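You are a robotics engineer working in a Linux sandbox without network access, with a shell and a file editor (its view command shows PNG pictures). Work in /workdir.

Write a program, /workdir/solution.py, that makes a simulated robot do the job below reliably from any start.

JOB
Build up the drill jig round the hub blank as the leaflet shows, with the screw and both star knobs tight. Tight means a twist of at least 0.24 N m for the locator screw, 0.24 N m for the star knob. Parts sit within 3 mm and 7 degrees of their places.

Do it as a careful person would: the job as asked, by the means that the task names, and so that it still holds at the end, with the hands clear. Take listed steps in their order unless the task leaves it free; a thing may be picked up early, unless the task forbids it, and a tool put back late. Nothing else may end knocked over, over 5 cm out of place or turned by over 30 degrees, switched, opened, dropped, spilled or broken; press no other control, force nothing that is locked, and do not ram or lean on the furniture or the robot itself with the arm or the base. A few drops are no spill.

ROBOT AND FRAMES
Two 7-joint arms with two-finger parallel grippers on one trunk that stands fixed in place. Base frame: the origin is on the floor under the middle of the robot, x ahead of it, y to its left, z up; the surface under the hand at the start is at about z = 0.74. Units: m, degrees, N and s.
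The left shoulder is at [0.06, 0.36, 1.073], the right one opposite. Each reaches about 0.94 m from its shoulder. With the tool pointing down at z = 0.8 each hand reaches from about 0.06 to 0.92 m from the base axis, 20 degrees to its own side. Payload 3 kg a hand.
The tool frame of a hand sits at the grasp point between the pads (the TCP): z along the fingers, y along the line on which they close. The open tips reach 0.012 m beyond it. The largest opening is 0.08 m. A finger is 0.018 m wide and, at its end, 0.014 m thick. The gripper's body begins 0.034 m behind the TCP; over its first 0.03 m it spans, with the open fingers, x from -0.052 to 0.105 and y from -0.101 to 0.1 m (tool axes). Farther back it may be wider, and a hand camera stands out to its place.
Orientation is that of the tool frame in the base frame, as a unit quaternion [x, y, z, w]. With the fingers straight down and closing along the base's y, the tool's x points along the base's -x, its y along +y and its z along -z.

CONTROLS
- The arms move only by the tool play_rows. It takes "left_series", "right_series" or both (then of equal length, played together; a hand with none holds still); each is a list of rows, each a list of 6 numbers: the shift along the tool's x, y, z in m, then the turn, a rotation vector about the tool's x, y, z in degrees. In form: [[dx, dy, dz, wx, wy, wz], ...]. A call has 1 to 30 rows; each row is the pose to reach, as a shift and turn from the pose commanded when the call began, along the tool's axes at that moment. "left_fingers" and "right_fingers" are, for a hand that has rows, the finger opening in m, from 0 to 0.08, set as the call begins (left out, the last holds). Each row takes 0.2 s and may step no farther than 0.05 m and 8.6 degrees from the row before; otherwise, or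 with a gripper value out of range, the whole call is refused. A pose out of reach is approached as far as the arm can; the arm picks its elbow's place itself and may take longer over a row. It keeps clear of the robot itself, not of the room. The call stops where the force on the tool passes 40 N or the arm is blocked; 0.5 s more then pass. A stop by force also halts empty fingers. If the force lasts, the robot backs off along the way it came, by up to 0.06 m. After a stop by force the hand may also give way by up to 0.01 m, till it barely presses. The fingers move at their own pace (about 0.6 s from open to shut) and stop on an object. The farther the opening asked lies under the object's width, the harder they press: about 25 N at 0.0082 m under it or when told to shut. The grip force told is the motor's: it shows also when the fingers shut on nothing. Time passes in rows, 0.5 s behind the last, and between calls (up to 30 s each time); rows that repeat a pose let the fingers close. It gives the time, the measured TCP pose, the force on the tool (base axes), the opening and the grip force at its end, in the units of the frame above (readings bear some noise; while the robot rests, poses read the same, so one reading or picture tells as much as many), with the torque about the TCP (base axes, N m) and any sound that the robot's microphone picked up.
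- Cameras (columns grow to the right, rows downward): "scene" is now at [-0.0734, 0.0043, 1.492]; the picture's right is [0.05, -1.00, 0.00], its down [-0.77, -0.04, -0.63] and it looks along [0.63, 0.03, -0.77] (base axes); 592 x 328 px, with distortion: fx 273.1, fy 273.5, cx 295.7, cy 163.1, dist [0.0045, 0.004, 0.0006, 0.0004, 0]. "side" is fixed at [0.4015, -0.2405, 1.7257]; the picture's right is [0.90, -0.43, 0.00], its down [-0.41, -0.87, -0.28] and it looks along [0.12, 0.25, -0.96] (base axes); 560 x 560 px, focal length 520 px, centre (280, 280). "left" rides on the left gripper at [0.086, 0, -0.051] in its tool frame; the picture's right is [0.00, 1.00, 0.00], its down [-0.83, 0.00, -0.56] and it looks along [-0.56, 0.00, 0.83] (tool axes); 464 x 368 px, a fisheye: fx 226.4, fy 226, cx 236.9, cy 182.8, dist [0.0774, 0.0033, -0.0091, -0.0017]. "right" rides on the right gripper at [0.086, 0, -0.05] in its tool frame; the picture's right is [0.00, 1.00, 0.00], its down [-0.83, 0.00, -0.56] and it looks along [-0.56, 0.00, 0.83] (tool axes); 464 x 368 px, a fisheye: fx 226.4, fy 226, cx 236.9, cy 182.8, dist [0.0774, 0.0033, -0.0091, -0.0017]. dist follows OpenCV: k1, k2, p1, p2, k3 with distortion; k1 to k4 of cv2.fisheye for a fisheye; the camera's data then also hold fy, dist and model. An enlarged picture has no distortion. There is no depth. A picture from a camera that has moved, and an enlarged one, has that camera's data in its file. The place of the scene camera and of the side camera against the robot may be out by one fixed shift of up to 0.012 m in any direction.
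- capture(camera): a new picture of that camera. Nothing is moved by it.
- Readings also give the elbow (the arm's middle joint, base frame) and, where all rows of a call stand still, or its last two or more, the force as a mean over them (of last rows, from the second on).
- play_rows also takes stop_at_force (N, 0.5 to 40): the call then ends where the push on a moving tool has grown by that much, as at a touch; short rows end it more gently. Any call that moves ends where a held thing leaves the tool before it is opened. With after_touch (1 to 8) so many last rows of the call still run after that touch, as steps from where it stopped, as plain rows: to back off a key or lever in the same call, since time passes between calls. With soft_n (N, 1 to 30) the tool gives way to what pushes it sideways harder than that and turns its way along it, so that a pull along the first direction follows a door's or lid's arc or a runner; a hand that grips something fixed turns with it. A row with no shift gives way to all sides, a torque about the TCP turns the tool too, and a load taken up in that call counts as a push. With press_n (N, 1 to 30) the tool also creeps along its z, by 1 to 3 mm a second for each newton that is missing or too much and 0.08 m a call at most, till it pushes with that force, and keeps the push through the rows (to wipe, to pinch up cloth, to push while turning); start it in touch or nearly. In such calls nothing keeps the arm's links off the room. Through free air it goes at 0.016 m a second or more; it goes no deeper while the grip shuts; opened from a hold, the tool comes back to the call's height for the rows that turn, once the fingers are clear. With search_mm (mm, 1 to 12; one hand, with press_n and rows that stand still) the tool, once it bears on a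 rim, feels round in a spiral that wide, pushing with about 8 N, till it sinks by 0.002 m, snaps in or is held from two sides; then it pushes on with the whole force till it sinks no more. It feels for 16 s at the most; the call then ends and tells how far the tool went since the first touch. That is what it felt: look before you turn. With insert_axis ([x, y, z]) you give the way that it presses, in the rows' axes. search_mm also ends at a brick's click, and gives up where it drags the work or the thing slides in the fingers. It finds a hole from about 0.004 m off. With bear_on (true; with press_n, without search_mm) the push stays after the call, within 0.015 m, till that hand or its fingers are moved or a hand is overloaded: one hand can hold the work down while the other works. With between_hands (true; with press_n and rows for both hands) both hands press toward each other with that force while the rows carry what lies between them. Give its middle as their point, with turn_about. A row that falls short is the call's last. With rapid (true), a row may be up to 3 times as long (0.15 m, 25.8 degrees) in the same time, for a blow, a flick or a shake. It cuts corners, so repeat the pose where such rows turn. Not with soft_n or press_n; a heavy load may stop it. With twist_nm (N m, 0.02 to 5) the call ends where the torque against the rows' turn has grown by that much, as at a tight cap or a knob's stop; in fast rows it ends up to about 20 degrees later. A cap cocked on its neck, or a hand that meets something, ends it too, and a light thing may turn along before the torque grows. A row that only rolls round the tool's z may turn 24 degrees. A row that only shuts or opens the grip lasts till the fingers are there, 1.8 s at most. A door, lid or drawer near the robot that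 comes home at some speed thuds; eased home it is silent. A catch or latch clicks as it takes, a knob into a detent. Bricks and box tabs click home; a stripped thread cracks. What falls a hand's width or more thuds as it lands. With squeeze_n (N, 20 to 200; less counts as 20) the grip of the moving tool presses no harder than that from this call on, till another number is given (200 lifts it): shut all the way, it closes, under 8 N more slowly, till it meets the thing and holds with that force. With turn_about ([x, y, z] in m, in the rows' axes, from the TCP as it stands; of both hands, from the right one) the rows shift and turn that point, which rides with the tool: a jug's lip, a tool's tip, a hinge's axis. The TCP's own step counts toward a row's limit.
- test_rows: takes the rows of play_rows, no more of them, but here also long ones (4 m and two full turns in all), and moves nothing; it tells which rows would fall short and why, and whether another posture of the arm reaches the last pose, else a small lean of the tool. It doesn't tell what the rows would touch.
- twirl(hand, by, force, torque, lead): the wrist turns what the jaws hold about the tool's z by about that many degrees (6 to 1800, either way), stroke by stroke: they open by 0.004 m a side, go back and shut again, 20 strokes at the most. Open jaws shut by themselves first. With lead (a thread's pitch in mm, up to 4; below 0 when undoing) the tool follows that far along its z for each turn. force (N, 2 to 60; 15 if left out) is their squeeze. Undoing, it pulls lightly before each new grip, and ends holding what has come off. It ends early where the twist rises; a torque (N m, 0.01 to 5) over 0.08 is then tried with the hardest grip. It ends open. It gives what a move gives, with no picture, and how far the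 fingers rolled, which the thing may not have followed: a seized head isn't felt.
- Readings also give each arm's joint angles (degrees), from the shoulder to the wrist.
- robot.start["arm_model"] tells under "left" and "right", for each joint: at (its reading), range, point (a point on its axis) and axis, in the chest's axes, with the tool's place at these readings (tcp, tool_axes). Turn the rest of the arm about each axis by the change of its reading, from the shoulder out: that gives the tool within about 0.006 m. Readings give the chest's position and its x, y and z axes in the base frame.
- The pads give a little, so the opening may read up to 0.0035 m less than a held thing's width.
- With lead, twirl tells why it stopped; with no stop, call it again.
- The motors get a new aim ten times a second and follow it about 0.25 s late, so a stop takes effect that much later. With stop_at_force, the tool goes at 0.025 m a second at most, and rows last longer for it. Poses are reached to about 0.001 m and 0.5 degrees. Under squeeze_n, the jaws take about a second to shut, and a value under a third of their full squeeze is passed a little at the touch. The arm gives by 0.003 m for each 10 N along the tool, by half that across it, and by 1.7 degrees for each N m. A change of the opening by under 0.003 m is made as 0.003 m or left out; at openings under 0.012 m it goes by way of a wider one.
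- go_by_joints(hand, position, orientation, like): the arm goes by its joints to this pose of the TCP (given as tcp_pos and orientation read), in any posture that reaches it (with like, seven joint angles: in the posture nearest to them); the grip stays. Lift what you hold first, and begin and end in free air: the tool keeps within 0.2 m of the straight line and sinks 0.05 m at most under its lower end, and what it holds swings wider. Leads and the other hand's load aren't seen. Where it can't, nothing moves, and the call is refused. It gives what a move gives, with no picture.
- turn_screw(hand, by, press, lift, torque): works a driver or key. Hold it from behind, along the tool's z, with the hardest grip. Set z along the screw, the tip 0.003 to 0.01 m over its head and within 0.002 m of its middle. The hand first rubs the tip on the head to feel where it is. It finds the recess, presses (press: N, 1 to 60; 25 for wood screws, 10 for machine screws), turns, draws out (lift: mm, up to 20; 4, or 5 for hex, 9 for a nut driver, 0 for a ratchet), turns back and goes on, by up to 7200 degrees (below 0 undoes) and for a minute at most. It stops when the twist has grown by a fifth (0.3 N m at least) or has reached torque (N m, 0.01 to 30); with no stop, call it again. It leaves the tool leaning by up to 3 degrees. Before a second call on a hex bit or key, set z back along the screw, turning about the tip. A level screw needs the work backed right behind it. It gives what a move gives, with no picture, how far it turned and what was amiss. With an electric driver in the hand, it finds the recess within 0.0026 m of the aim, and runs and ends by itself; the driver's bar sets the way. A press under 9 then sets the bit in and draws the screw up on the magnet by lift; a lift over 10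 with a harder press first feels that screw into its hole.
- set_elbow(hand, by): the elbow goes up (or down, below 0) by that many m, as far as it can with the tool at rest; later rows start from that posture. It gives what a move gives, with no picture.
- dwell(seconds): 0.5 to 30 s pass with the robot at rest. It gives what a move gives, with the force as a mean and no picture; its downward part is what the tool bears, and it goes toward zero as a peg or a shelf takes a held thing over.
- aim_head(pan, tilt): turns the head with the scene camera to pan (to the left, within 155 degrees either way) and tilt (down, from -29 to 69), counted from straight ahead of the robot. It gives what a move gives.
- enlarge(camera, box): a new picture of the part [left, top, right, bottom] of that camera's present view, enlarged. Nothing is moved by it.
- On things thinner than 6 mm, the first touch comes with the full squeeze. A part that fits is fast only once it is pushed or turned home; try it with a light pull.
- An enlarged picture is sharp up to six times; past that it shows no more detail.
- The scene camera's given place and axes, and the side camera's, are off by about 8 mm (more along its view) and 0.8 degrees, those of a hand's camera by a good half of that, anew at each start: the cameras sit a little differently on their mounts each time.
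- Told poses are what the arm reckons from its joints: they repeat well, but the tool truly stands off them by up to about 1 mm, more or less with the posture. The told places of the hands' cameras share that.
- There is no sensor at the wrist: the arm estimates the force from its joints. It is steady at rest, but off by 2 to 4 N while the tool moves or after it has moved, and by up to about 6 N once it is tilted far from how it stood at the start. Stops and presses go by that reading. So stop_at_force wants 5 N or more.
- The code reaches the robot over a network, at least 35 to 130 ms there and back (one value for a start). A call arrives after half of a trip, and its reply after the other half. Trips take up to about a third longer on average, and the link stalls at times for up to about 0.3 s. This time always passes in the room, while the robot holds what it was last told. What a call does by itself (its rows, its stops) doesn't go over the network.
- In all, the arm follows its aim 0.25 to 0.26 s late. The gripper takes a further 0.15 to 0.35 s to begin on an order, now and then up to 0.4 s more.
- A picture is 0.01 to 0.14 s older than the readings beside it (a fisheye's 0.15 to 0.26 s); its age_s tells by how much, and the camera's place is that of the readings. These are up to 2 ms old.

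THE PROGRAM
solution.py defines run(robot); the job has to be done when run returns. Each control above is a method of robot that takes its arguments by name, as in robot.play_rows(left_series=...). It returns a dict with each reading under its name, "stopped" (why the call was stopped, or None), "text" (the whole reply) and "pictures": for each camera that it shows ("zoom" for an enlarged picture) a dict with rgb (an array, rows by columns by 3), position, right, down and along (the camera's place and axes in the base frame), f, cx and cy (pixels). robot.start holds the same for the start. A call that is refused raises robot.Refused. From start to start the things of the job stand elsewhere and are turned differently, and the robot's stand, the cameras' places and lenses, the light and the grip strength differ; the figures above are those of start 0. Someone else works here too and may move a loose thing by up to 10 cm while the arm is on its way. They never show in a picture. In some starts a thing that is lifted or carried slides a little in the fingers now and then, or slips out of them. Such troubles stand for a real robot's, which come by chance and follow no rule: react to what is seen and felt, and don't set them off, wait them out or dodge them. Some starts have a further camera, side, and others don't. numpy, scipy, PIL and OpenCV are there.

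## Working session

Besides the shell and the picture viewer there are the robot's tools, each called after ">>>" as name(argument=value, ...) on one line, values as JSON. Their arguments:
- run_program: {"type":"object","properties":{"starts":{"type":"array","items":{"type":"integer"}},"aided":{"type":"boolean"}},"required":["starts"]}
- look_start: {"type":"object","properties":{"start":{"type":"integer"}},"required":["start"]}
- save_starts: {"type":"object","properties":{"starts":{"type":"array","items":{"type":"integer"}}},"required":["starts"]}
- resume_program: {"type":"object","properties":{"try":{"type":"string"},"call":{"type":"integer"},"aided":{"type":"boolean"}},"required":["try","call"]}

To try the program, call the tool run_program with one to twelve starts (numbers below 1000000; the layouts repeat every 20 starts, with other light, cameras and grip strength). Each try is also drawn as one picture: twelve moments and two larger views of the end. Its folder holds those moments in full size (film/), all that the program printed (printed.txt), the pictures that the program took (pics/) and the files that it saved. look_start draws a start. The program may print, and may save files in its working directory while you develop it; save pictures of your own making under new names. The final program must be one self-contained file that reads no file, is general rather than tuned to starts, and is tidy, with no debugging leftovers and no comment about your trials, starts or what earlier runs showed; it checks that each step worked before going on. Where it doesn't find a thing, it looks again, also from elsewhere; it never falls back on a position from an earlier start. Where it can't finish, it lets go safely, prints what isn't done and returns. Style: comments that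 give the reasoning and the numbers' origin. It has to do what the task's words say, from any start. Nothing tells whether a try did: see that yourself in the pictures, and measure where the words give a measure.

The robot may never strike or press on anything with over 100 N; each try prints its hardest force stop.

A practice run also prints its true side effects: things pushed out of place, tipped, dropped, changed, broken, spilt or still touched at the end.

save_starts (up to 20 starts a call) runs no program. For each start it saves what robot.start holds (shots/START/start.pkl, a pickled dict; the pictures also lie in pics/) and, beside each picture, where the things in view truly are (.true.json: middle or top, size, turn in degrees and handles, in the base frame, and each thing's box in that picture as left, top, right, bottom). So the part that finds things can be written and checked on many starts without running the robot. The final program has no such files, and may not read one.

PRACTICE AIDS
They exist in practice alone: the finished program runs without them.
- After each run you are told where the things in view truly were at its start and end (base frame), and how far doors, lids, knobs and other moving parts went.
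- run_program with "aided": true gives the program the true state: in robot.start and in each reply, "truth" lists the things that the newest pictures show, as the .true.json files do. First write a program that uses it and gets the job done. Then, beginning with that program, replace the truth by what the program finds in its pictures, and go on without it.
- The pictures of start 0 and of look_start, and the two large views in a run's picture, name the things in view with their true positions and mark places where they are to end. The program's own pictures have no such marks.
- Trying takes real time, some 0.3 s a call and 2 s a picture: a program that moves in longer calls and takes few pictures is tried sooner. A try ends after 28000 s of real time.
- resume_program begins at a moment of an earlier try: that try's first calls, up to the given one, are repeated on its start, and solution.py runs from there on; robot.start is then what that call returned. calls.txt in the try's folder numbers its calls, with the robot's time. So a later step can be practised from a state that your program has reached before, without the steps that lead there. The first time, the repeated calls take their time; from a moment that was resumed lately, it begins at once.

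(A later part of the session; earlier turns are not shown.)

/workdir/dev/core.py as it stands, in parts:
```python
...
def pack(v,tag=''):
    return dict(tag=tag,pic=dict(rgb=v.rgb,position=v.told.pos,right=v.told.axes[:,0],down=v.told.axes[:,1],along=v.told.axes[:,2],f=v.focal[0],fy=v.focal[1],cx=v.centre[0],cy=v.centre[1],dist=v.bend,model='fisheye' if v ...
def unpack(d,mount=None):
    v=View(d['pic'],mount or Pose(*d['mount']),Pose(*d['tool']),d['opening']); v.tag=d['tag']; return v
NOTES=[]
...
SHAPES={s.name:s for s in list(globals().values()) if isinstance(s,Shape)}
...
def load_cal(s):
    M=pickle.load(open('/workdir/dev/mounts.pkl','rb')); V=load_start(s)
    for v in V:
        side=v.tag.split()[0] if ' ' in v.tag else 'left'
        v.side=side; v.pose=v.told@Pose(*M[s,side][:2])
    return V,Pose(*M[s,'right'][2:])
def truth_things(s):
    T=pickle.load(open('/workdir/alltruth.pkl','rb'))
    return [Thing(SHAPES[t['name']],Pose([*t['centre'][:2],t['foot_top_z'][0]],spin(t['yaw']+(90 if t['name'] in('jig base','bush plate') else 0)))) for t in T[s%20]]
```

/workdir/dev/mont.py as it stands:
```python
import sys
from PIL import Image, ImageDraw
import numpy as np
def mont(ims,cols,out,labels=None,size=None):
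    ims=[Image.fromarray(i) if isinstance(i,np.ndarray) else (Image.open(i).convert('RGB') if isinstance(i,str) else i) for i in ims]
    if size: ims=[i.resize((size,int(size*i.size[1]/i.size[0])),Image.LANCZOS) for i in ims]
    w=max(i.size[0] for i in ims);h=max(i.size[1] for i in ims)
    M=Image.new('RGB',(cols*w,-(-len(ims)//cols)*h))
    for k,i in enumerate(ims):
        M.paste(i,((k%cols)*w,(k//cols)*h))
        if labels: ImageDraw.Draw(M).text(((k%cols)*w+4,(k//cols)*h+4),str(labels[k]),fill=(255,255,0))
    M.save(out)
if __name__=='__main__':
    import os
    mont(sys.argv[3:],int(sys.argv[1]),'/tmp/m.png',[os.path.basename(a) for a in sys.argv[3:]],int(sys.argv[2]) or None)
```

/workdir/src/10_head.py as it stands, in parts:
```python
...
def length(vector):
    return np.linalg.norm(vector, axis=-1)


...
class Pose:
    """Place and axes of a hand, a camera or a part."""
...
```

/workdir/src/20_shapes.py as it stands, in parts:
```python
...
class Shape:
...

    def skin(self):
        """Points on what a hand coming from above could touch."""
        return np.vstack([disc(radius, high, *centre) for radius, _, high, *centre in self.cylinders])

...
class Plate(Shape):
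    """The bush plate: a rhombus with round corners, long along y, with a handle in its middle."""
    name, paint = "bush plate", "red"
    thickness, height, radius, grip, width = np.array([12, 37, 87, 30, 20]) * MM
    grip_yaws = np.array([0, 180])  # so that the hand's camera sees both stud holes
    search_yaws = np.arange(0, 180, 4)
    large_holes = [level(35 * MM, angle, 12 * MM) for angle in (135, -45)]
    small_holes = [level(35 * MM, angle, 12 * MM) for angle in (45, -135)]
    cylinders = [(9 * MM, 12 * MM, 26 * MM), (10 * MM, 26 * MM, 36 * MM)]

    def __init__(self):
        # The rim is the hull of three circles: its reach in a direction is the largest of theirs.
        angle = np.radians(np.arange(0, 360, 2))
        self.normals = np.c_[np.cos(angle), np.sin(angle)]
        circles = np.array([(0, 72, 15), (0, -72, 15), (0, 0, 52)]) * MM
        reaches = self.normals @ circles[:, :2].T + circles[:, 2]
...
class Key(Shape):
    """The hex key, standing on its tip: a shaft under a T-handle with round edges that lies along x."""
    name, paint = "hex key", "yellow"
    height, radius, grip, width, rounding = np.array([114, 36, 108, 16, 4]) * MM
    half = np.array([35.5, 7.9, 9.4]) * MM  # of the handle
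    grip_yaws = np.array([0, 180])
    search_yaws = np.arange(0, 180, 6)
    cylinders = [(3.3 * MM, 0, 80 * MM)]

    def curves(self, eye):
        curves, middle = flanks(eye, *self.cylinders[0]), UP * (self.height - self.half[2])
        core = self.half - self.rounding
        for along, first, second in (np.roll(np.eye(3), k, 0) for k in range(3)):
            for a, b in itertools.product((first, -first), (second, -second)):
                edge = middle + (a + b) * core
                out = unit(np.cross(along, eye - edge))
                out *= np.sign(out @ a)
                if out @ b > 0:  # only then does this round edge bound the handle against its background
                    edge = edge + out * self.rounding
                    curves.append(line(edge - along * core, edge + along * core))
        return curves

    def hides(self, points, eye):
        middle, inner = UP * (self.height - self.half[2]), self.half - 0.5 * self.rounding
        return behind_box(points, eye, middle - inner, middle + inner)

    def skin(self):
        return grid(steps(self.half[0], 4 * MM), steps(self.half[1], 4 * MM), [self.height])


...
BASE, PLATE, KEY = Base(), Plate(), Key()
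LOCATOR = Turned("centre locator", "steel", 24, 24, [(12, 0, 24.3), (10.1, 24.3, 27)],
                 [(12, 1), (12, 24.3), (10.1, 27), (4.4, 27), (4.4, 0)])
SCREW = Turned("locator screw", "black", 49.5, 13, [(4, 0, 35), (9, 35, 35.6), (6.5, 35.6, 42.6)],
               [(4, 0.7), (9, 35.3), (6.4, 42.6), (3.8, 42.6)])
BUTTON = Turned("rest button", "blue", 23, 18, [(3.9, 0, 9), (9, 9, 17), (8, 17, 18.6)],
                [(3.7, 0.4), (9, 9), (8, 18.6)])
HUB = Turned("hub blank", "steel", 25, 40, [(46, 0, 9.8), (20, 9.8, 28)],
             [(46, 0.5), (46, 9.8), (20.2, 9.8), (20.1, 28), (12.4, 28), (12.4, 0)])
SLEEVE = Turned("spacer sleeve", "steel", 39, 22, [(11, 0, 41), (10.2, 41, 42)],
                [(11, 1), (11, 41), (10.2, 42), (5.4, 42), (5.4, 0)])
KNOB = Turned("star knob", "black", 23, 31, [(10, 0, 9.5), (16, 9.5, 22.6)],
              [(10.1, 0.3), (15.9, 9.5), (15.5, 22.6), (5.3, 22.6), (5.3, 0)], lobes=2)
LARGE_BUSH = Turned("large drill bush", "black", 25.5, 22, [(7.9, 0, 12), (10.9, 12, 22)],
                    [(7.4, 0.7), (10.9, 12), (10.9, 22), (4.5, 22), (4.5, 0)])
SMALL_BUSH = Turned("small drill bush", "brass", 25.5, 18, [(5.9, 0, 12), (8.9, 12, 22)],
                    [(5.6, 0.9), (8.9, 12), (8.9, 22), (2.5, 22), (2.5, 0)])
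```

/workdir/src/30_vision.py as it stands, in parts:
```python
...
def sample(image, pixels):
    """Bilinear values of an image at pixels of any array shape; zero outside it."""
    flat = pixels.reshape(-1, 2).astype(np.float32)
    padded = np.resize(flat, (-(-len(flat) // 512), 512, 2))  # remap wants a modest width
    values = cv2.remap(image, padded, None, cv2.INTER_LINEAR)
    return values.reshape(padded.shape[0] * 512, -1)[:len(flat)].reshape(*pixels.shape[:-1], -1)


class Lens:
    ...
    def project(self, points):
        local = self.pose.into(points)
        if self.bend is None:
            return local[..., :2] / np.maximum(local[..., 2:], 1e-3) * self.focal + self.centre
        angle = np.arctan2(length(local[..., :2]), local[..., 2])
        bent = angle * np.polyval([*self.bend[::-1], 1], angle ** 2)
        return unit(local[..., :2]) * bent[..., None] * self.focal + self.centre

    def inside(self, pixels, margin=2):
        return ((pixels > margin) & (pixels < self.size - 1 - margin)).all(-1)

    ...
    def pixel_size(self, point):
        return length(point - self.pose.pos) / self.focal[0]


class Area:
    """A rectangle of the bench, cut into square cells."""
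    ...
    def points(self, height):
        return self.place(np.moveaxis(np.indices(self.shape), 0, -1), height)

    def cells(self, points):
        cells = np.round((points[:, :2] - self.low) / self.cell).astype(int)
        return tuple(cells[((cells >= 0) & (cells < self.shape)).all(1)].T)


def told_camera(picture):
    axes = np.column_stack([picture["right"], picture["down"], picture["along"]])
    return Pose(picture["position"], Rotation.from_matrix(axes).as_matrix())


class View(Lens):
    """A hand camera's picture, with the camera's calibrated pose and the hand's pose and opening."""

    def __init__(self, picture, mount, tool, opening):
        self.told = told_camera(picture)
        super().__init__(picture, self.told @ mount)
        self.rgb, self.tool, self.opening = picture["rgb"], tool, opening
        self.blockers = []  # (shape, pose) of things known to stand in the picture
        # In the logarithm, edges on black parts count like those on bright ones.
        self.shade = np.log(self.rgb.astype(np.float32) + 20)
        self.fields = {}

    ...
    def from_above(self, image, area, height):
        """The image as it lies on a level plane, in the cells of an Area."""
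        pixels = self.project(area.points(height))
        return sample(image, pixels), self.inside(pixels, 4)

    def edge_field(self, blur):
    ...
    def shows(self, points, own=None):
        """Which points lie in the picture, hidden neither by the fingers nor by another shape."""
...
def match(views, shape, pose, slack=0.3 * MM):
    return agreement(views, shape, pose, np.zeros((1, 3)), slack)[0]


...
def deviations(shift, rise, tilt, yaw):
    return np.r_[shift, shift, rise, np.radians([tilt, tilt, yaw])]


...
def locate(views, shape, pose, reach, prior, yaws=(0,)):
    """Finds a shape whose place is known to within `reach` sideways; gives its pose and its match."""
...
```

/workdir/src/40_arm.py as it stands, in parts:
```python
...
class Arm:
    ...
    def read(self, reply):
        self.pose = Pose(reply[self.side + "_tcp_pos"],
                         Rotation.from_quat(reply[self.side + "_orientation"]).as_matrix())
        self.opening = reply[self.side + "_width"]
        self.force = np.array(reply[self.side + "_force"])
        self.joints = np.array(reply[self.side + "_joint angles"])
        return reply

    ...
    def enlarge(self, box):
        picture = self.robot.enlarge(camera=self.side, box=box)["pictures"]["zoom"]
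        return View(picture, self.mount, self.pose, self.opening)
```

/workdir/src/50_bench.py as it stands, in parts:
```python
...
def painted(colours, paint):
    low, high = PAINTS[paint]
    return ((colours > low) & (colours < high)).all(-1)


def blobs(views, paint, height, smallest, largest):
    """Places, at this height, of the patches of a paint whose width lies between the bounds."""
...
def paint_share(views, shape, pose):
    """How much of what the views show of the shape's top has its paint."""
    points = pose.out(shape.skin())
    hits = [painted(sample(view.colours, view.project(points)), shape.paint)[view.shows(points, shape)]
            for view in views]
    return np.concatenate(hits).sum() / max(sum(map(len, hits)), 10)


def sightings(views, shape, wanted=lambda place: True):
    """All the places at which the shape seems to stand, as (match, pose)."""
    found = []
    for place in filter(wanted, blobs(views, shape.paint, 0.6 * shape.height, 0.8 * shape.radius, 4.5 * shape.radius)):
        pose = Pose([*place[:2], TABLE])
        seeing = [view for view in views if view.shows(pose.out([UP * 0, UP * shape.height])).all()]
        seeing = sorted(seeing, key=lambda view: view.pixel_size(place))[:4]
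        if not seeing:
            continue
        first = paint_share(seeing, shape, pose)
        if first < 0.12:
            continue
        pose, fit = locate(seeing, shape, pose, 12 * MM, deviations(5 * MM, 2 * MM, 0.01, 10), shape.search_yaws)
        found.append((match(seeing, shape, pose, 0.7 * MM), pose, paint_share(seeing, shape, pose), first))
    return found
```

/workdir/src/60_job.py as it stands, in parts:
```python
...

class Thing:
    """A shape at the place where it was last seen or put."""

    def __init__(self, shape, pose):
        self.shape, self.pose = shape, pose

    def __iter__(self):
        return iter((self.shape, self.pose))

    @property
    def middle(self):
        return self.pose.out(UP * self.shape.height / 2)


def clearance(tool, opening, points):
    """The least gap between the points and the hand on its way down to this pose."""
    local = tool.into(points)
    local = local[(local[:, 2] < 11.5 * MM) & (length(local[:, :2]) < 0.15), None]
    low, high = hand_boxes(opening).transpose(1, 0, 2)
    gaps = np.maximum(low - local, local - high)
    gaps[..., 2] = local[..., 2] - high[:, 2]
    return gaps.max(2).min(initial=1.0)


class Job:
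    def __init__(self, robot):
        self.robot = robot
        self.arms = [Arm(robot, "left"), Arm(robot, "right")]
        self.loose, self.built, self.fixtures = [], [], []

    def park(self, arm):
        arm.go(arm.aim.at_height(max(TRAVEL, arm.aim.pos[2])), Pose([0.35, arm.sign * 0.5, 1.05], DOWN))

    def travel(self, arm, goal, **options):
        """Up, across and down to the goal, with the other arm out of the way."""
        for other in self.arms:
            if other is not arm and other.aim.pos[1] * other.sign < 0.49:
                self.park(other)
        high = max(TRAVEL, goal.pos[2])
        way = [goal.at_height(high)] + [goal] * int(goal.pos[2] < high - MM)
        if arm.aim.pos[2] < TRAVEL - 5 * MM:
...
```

View /tmp/m.png

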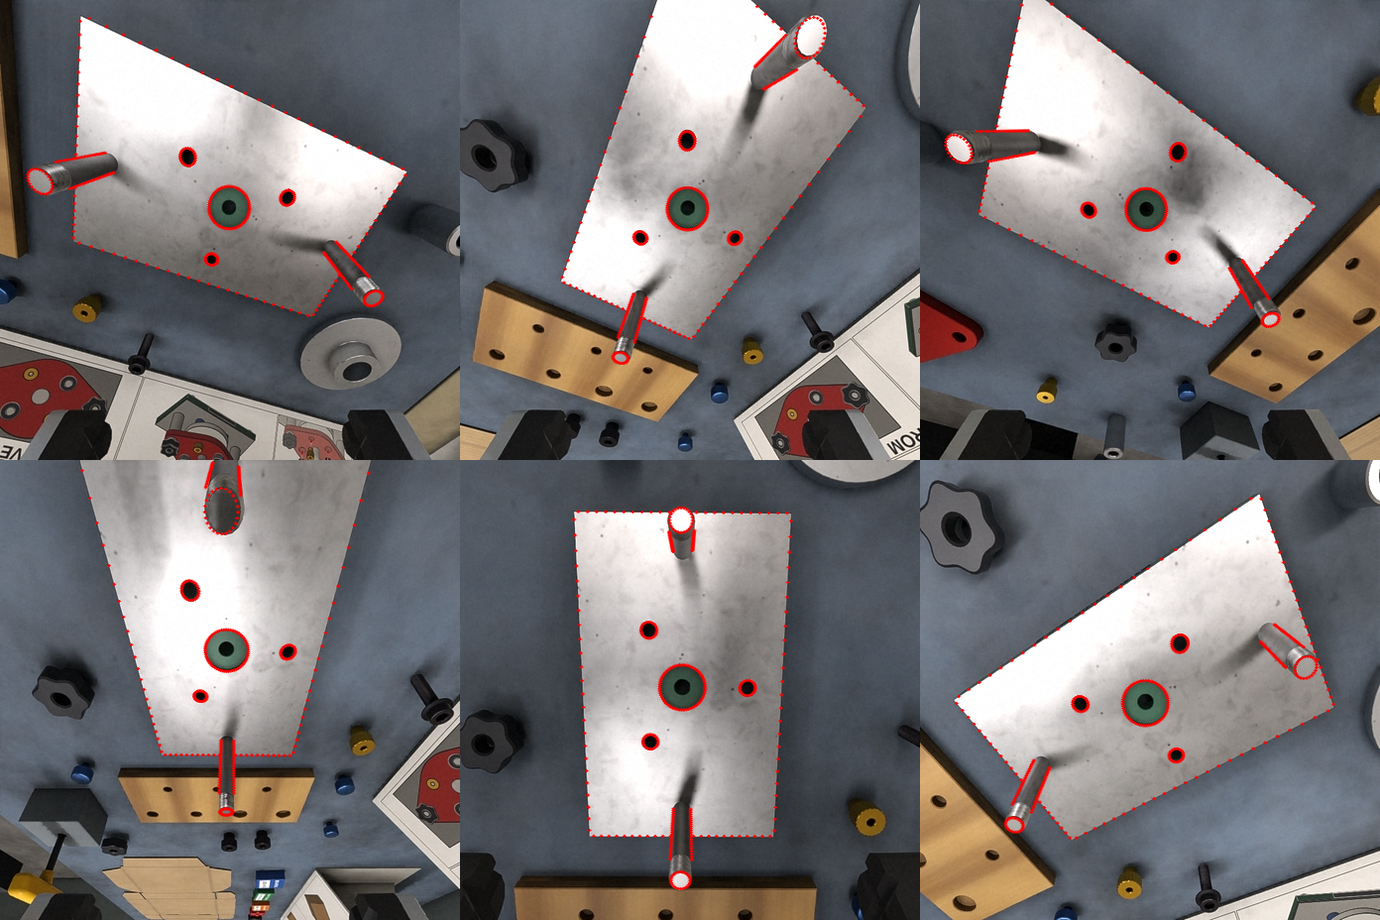

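```bash
cd /workdir && python3 - <<'E'
s=open('/workdir/src/50_bench.py').read()
a=s.index('def sightings'); 
s=s[:a]+'''class Thing:
    """A shape at the place where it was last seen or put."""

    def __init__(self, shape, pose):
        self.shape, self.pose = shape, pose

    def __iter__(self):
        return iter((self.shape, self.pose))

    @property
    def middle(self):
        return self.pose.out(UP * self.shape.height / 2)

    def skin(self):
        return self.pose.out(self.shape.skin())

    def gap_to(self, point):
        """How far the point is from the thing, seen from above."""
        return length((self.skin() - point)[:, :2]).min()


def nearest_views(views, pose, shape):
    """Up to four views of the place, all by one arm: the two arms disagree by up to 3 mm."""
    views = [view for view in views if view.shows(pose.out([UP * shape.height / 2, UP * shape.height])).all()]
    views.sort(key=lambda view: view.pixel_size(pose.pos))
    return max(([view for view in views[:5] if view.side == side][:4] for side in ("left", "right")), key=len)


def sightings(views, shape, wanted):
    """The wanted places at which the shape seems to stand, as (score, Thing)."""
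    found = []
    for place in filter(wanted, blobs(views, shape.paint, shape.blob_height, 0.8 * shape.radius, 4.5 * shape.radius)):
        pose = Pose([*place[:2], TABLE])
        seeing = nearest_views(views, pose, shape)
        if seeing and paint_share(seeing, shape, pose) > 0.1:
            pose = locate(seeing, shape, pose, 12 * MM, deviations(5 * MM, 2 * MM, 0.01, 10), shape.search_yaws)[0]
            score = match(seeing, shape, pose, 0.7 * MM) * min(1, paint_share(seeing, shape, pose) / 0.6)
            found.append((score, Thing(shape, pose)))
    return found


def identify(views, missing, known, inside):
    """Finds the missing shapes: the best sightings that no other thing explains."""
    def vacant(place):
        return inside(place) and all(thing.gap_to(place) > 6 * MM for thing in [*known, *found])

    found, missing = [], list(missing)
    # Large things go first, since their bores and knobs look like small parts.
    for large in (True, False):
        shapes = [shape for shape in dict.fromkeys(missing) if (shape.radius > 30 * MM) == large]
        options = [option for shape in shapes for option in sightings(views, shape, vacant)]
        for score, thing in sorted(options, key=lambda option: -option[0]):
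            if score > 0.3 and thing.shape in missing and vacant(thing.pose.pos):
                thing.score = score
                found.append(thing)
                missing.remove(thing.shape)
    return found


class Bench:
    """A map of the bare bench top, and of the room that everything else may take up."""

    def __init__(self, views, middle, things):
        self.area = area = Area(middle - [0.45, 0.55, 0], middle + [0.3, 0.5, 0], 4 * MM)
        votes = {"bench": 0, "wood": 0}
        for view in views:
            colours, seen = view.from_above(view.colours, area, TABLE)
            for paint in votes:
                votes[paint] += painted(colours, paint) & seen
        self.votes = votes
'''
open('/workdir/src/50_bench.py','w').write(s)
s=open('/workdir/src/60_job.py').read()
a=s.index('class Thing'); b=s.index('def clearance')
s=s[:a]+s[b:]
open('/workdir/src/60_job.py','w').write(s)
s=open('/workdir/src/20_shapes.py').read()
s=s.replace('''    def skin(self):
        """Points on what a hand coming from above could touch."""''','''    @property
    def blob_height(self):
        """The height of the middle of its painted patch in a picture."""
        return 0.6 * self.height

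    def skin(self):
        """Points on what a hand coming from above could touch."""''')
s=s.replace('''    search_yaws = np.arange(0, 180, 6)
''','''    search_yaws = np.arange(0, 180, 6)
    blob_height = height - half[2]
''')
s=s.replace('''    search_yaws = np.arange(0, 180, 4)
''','''    search_yaws = np.arange(0, 180, 4)
    blob_height = thickness
''')
open('/workdir/src/20_shapes.py','w').write(s)
s=open('/workdir/src/30_vision.py').read()
s=s.replace('''        pixels = self.project(area.points(height))
        return sample(image, pixels), self.inside(pixels, 4)
''','''        points = area.points(height)
        return sample(image, self.project(points)), self.shows(points.reshape(-1, 3)).reshape(area.shape)
''')
open('/workdir/src/30_vision.py','w').write(s)
E
cat > /tmp/a.py <<'E'
exec(open('/workdir/dev/core.py').read())
import time
KIT=[KEY,PLATE,HUB,LOCATOR,SCREW]+[BUTTON]*3+[SLEEVE,KNOB,LARGE_BUSH,SMALL_BUSH]*2
R={}
for s in map(int,sys.argv[2:]):
    V,jig=load_cal(s)
    S=[v for v in V if 'survey' in v.tag]
    TT=truth_things(s)
    t0=time.time()
    F=identify(S,KIT,[Thing(BASE,jig)],lambda p:-0.33<p[0]-jig.pos[0]<0.22 and -0.46<p[1]-jig.pos[1]<0.37)
    out=[]
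    for f in F:
        if f.shape is KEY: out.append(f'KEY {(f.pose.pos-jig.pos).round(3)} {f.pose.yaw:.0f} {f.score:.2f}'); continue
        d=min(length((t.pose.pos-f.pose.pos)[:2]) for t in TT if t.shape is f.shape)
        if d>0.004 or f.score<0.5: out.append(f'{f.shape.name} d={d/MM:.1f} s={f.score:.2f}')
    print(s,len(F),f'{time.time()-t0:.0f}s',out)
    R[s]=[(f.shape.name,f.pose.pos,f.pose.axes) for f in F]
pickle.dump(R,open(sys.argv[1],'wb'))
E
export OMP_NUM_THREADS=1; (python3 /tmp/a.py /tmp/r0.pkl 0 1 2 3 4 5 6 7 8 9 &  python3 /tmp/a.py /tmp/r1.pkl 10 11 12 13 14 15 16 17 18 19; wait) | sort -n
```

```text
0 16 22s ['KEY [-0.167 -0.174  0.001] 88 0.67']
1 16 23s ['KEY [-0.211 -0.201 -0.001] 80 0.70']
2 16 23s ['KEY [-0.215 -0.184  0.   ] 98 0.63']
3 16 23s ['KEY [-0.179 -0.193  0.002] 92 0.56', 'hub blank d=4.2 s=0.49', 'rest button d=4.2 s=0.58', 'spacer sleeve d=4.2 s=0.43', 'centre locator d=4.6 s=0.41']
4 16 23s ['KEY [-0.228 -0.137 -0.   ] 92 0.55']
5 16 22s ['KEY [-0.18  -0.194  0.   ] 90 0.70', 'small drill bush d=1.6 s=0.44']
6 16 20s ['KEY [-0.227 -0.156 -0.   ] 76 0.54']
7 16 21s ['KEY [-0.223 -0.206 -0.001] 78 0.68']
8 16 20s ['KEY [-0.179 -0.196  0.   ] 90 0.69']
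9 16 19s ['KEY [-0.175 -0.162 -0.   ] 78 0.65']
10 16 24s ['KEY [-0.193 -0.224  0.001] 80 0.67']
11 16 28s ['KEY [-0.159 -0.271  0.   ] 101 0.61']
12 16 25s ['KEY [-0.224 -0.159 -0.002] 81 0.67', 'centre locator d=0.2 s=0.43', 'rest button d=3.1 s=0.40']
13 16 22s ['KEY [-0.191 -0.222  0.001] 99 0.61']
14 16 22s ['KEY [-0.189 -0.207  0.   ] 82 0.69', 'centre locator d=0.9 s=0.50']
15 16 19s ['KEY [-0.21  -0.197  0.001] 82 0.70']
16 16 23s ['KEY [-0.201 -0.2   -0.   ] 69 0.72']
17 16 22s ['KEY [-0.13  -0.287  0.   ] 73 0.63']
18 16 17s ['KEY [-0.226 -0.191 -0.001] 88 0.58', 'star knob d=1.0 s=0.47']
19 16 21s ['KEY [-0.182 -0.202 -0.   ] 93 0.68']
```

```bash
cd /workdir && python3 - <<'E'
import pickle
R={**pickle.load(open('/tmp/r0.pkl','rb')),**pickle.load(open('/tmp/r1.pkl','rb'))}
pickle.dump(R,open('/workdir/dev/found.pkl','wb'))
E
cat >> dev/core.py <<'E'
def found_things(s):
    return [Thing(SHAPES[n],Pose(p,a)) for n,p,a in pickle.load(open('/workdir/dev/found.pkl','rb'))[s]]
E
cat > /tmp/a.py <<'E'
exec(open('/workdir/dev/core.py').read())
ims=[]
for s in range(20):
    V,jig=load_cal(s)
    S=[v for v in V if 'survey' in v.tag]
    B=Bench(S,jig.pos,[])
    b,w=B.votes['bench'],B.votes['wood']
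    im=np.stack([np.minimum(w,2)*110,np.minimum(b,3)*70,(b>0)*255],-1).astype(np.uint8)[::-1,::-1]
    ims.append(im)
mont(ims,4,'/tmp/m.png',list(range(20)),440)
E
python3 /tmp/a.py
```

```text
(no output)
```

View /tmp/m.png

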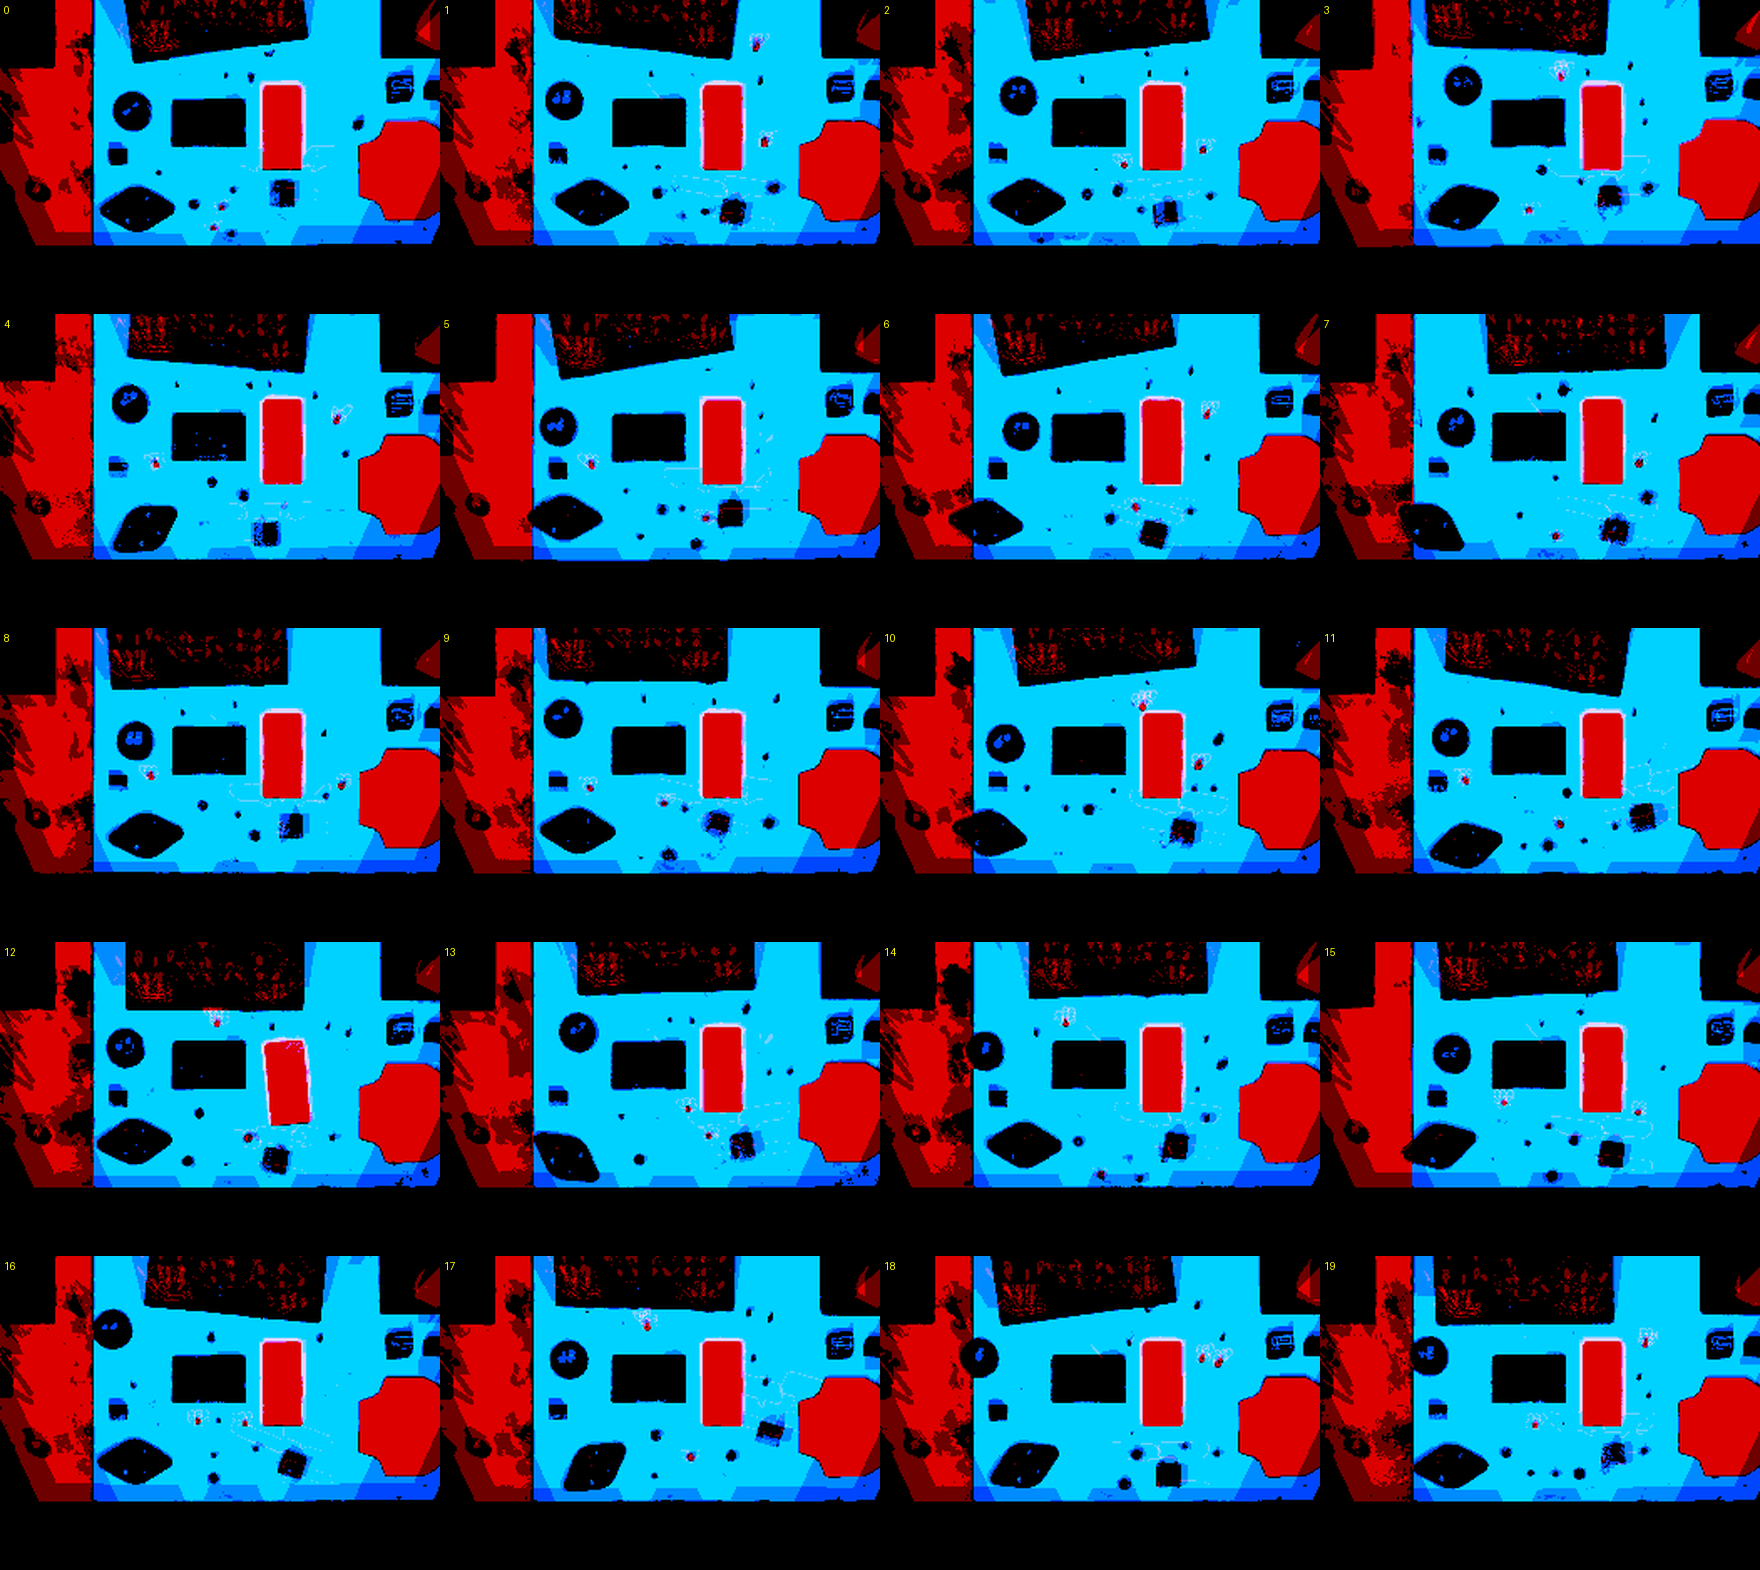

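```bash
cd /workdir && cat > /tmp/a.py <<'E'
exec(open('/workdir/dev/core.py').read())
from scipy.optimize import minimize
for s in (0,3,7,12,15):
    V,jig=load_cal(s)
    S=[v for v in V if 'survey' in v.tag]
    B=Bench(S,jig.pos,[])
    free=B.votes['bench']>0
    P=B.area.points(TABLE)
    pts=[]
    for j in range(free.shape[1]):
        y=P[0,j,1]-jig.pos[1]
        if -0.12<y<0.1:
            i=np.where(ndimage.binary_opening(free[:,j],np.ones(3)))[0].max(); pts.append(P[i,j,:2])
    pts=np.array(pts); k,c=np.polyfit(pts[:,1],pts[:,0],1)
    W=[v for v in V if v.side=='right' and v.tag!='lookout']
    G=[cv2.GaussianBlur(v.shade.mean(2),(0,0),1.5)-cv2.GaussianBlur(v.shade.mean(2),(0,0),8) for v in W]
    yy,zz=np.meshgrid(np.arange(-0.12,0.1,0.002)+jig.pos[1],np.arange(0.005,0.16,0.002))
    def sc(p):
        Q=np.stack([c+p[0]/1000+k*yy+zz*np.tan(np.radians(p[1])),yy,TABLE+zz],-1).reshape(-1,3)
        A=[(sample(g,v.project(Q))[:,0],v.shows(Q)) for g,v in zip(G,W)]
        t=n=0
        for (a,m),(b,m2) in itertools.combinations(A,2):
            mm=m&m2
            if mm.sum()>500: t+=np.corrcoef(a[mm],b[mm])[0,1]*mm.sum(); n+=mm.sum()
        return -t/n
    best=min(((d,a) for d in(-2,2,6) for a in range(4,30,2)),key=sc)
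    r=minimize(sc,best,method='Nelder-Mead',options=dict(xatol=0.2,fatol=0.003)); print(s,r.x,r.fun)
E
python3 /tmp/a.py
```

```text
0 [ 2.45 24.  ] -0.8719754449595225
3 [ 1.6141 21.7617] -0.7517250095553037
7 [ 1.9125 27.65  ] -0.8699997034422151
12 [ 2.0797 26.2844] -0.9001927312121872
15 [-2.  29.4] -0.9011538605994442
```

```bash
cd /workdir && python3 - <<'E'
s=open('/workdir/src/50_bench.py').read()
a=s.index('class Bench'); 
s=s[:a]+'''class Bench:
    """A map of the bare bench top, and of the room that the things left unnamed may take up."""

    def __init__(self, views, middle, things):
        self.area = area = Area(middle - [0.45, 0.55, 0], middle + [0.3, 0.5, 0], 4 * MM)
        bare = wood = looks = 0
        for view in views:
            colours, seen = view.from_above(view.colours, area, TABLE)
            bare, wood = bare + (painted(colours, "bench") & seen), wood + (painted(colours, "wood") & seen)
            looks = looks + seen
        # Taller things hide the bench beside them in most views, so a third of the votes is enough.
        wood = ndimage.binary_opening(wood > 0.5 * looks, np.ones((3, 3)))
        bare = (bare > 0.3 * looks) | self.footprints(thing for thing in things if thing.shape is not KEY) & ~wood
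        bare = ndimage.binary_opening(bare, np.ones((2, 2)))
        floor = ~np.maximum.accumulate(bare, 0) & bare.any(0)  # before the bench's front edge
        taken = ndimage.binary_opening(~bare & ~floor, np.ones((3, 3)))
        self.bare = ~taken & ~floor
        # The wooden tray is 15 mm high and the tallest block 40 mm. What reaches farther than 60 mm
        # from the bare bench is a neighbour's place, or a leaflet that leans back by 21 degrees or more.
        remote = ndimage.distance_transform_edt(taken) * area.cell > 60 * MM
        heights = np.where(wood, 15 * MM, 41 * MM) * taken
        heights[remote] = 0.15
        labels = ndimage.label(ndimage.binary_opening(taken & ~wood, np.ones((3, 3))))[0]
        leaflets = np.isin(labels, labels[remote]) & (labels > 0)
        heights[leaflets] = np.minimum(np.cumsum(leaflets, 0) * area.cell / np.tan(np.radians(21)), 0.27)[leaflets]
        self.heights = heights
        self.tops = area.points(TABLE + heights)[heights > 0]

    def footprints(self, things):
        covered = np.zeros(self.area.shape, bool)
        for thing in things:
            covered[self.area.cells(thing.skin())] = True
        return ndimage.binary_dilation(covered, np.ones((5, 5)))

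    def free_spots(self, things, wanted):
        """Among the wanted places, those with the most bare bench round them."""
        room = ndimage.distance_transform_edt(self.bare & ~self.footprints(things))[::5, ::5]
        places = self.area.points(TABLE)[::5, ::5]
        room = np.minimum(room * wanted(places) * self.area.cell, 0.1)
        return places[room >= 0.8 * room.max()]
'''
s=s.replace("                thing.score = score\n","")
open('/workdir/src/50_bench.py','w').write(s)
s=open('/workdir/src/30_vision.py').read()
s=s.replace('''    def __init__(self, picture, mount, tool, opening):
        self.told = told_camera(picture)
''','''    def __init__(self, picture, side, mount, tool, opening):
        self.side, self.told = side, told_camera(picture)
''')
open('/workdir/src/30_vision.py','w').write(s)
s=open('/workdir/src/40_arm.py').read()
s=s.replace("View(picture, self.mount,","View(picture, self.side, self.mount,")
open('/workdir/src/40_arm.py','w').write(s)
s=open('/workdir/dev/core.py').read()
s=s.replace("View(d['pic'],mount or","View(d['pic'],d.get('side','left'),mount or").replace("return dict(tag=tag,pic","return dict(tag=tag,side=v.side,pic")
open('/workdir/dev/core.py','w').write(s)
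E
cat > /tmp/a.py <<'E'
exec(open('/workdir/dev/core.py').read())
ims=[]
for s in range(20):
    V,jig=load_cal(s)
    S=[v for v in V if 'survey' in v.tag]
    F=found_things(s)+[Thing(BASE,jig)]
    B=Bench(S,jig.pos,F)
    im=cv2.applyColorMap((np.sqrt(B.heights/0.27)*255).astype(np.uint8),cv2.COLORMAP_TURBO)[...,::-1].copy()
    im[B.bare]=90
    for t in F: im[B.area.cells(t.skin())]=255
    im[B.area.cells(B.free_spots(F,lambda p:(p[...,0]<jig.pos[0]+0.05)&(length(p[...,:2]-[0.06,-0.36])<0.72)))]=(255,0,255)
    ims.append(im[::-1,::-1])
    pickle.dump((B.tops,),open(f'/tmp/tops{s}.pkl','wb'))
mont(ims,4,'/tmp/m.png',list(range(20)),400)
E
python3 /tmp/a.py
```

```text
(no output)
```

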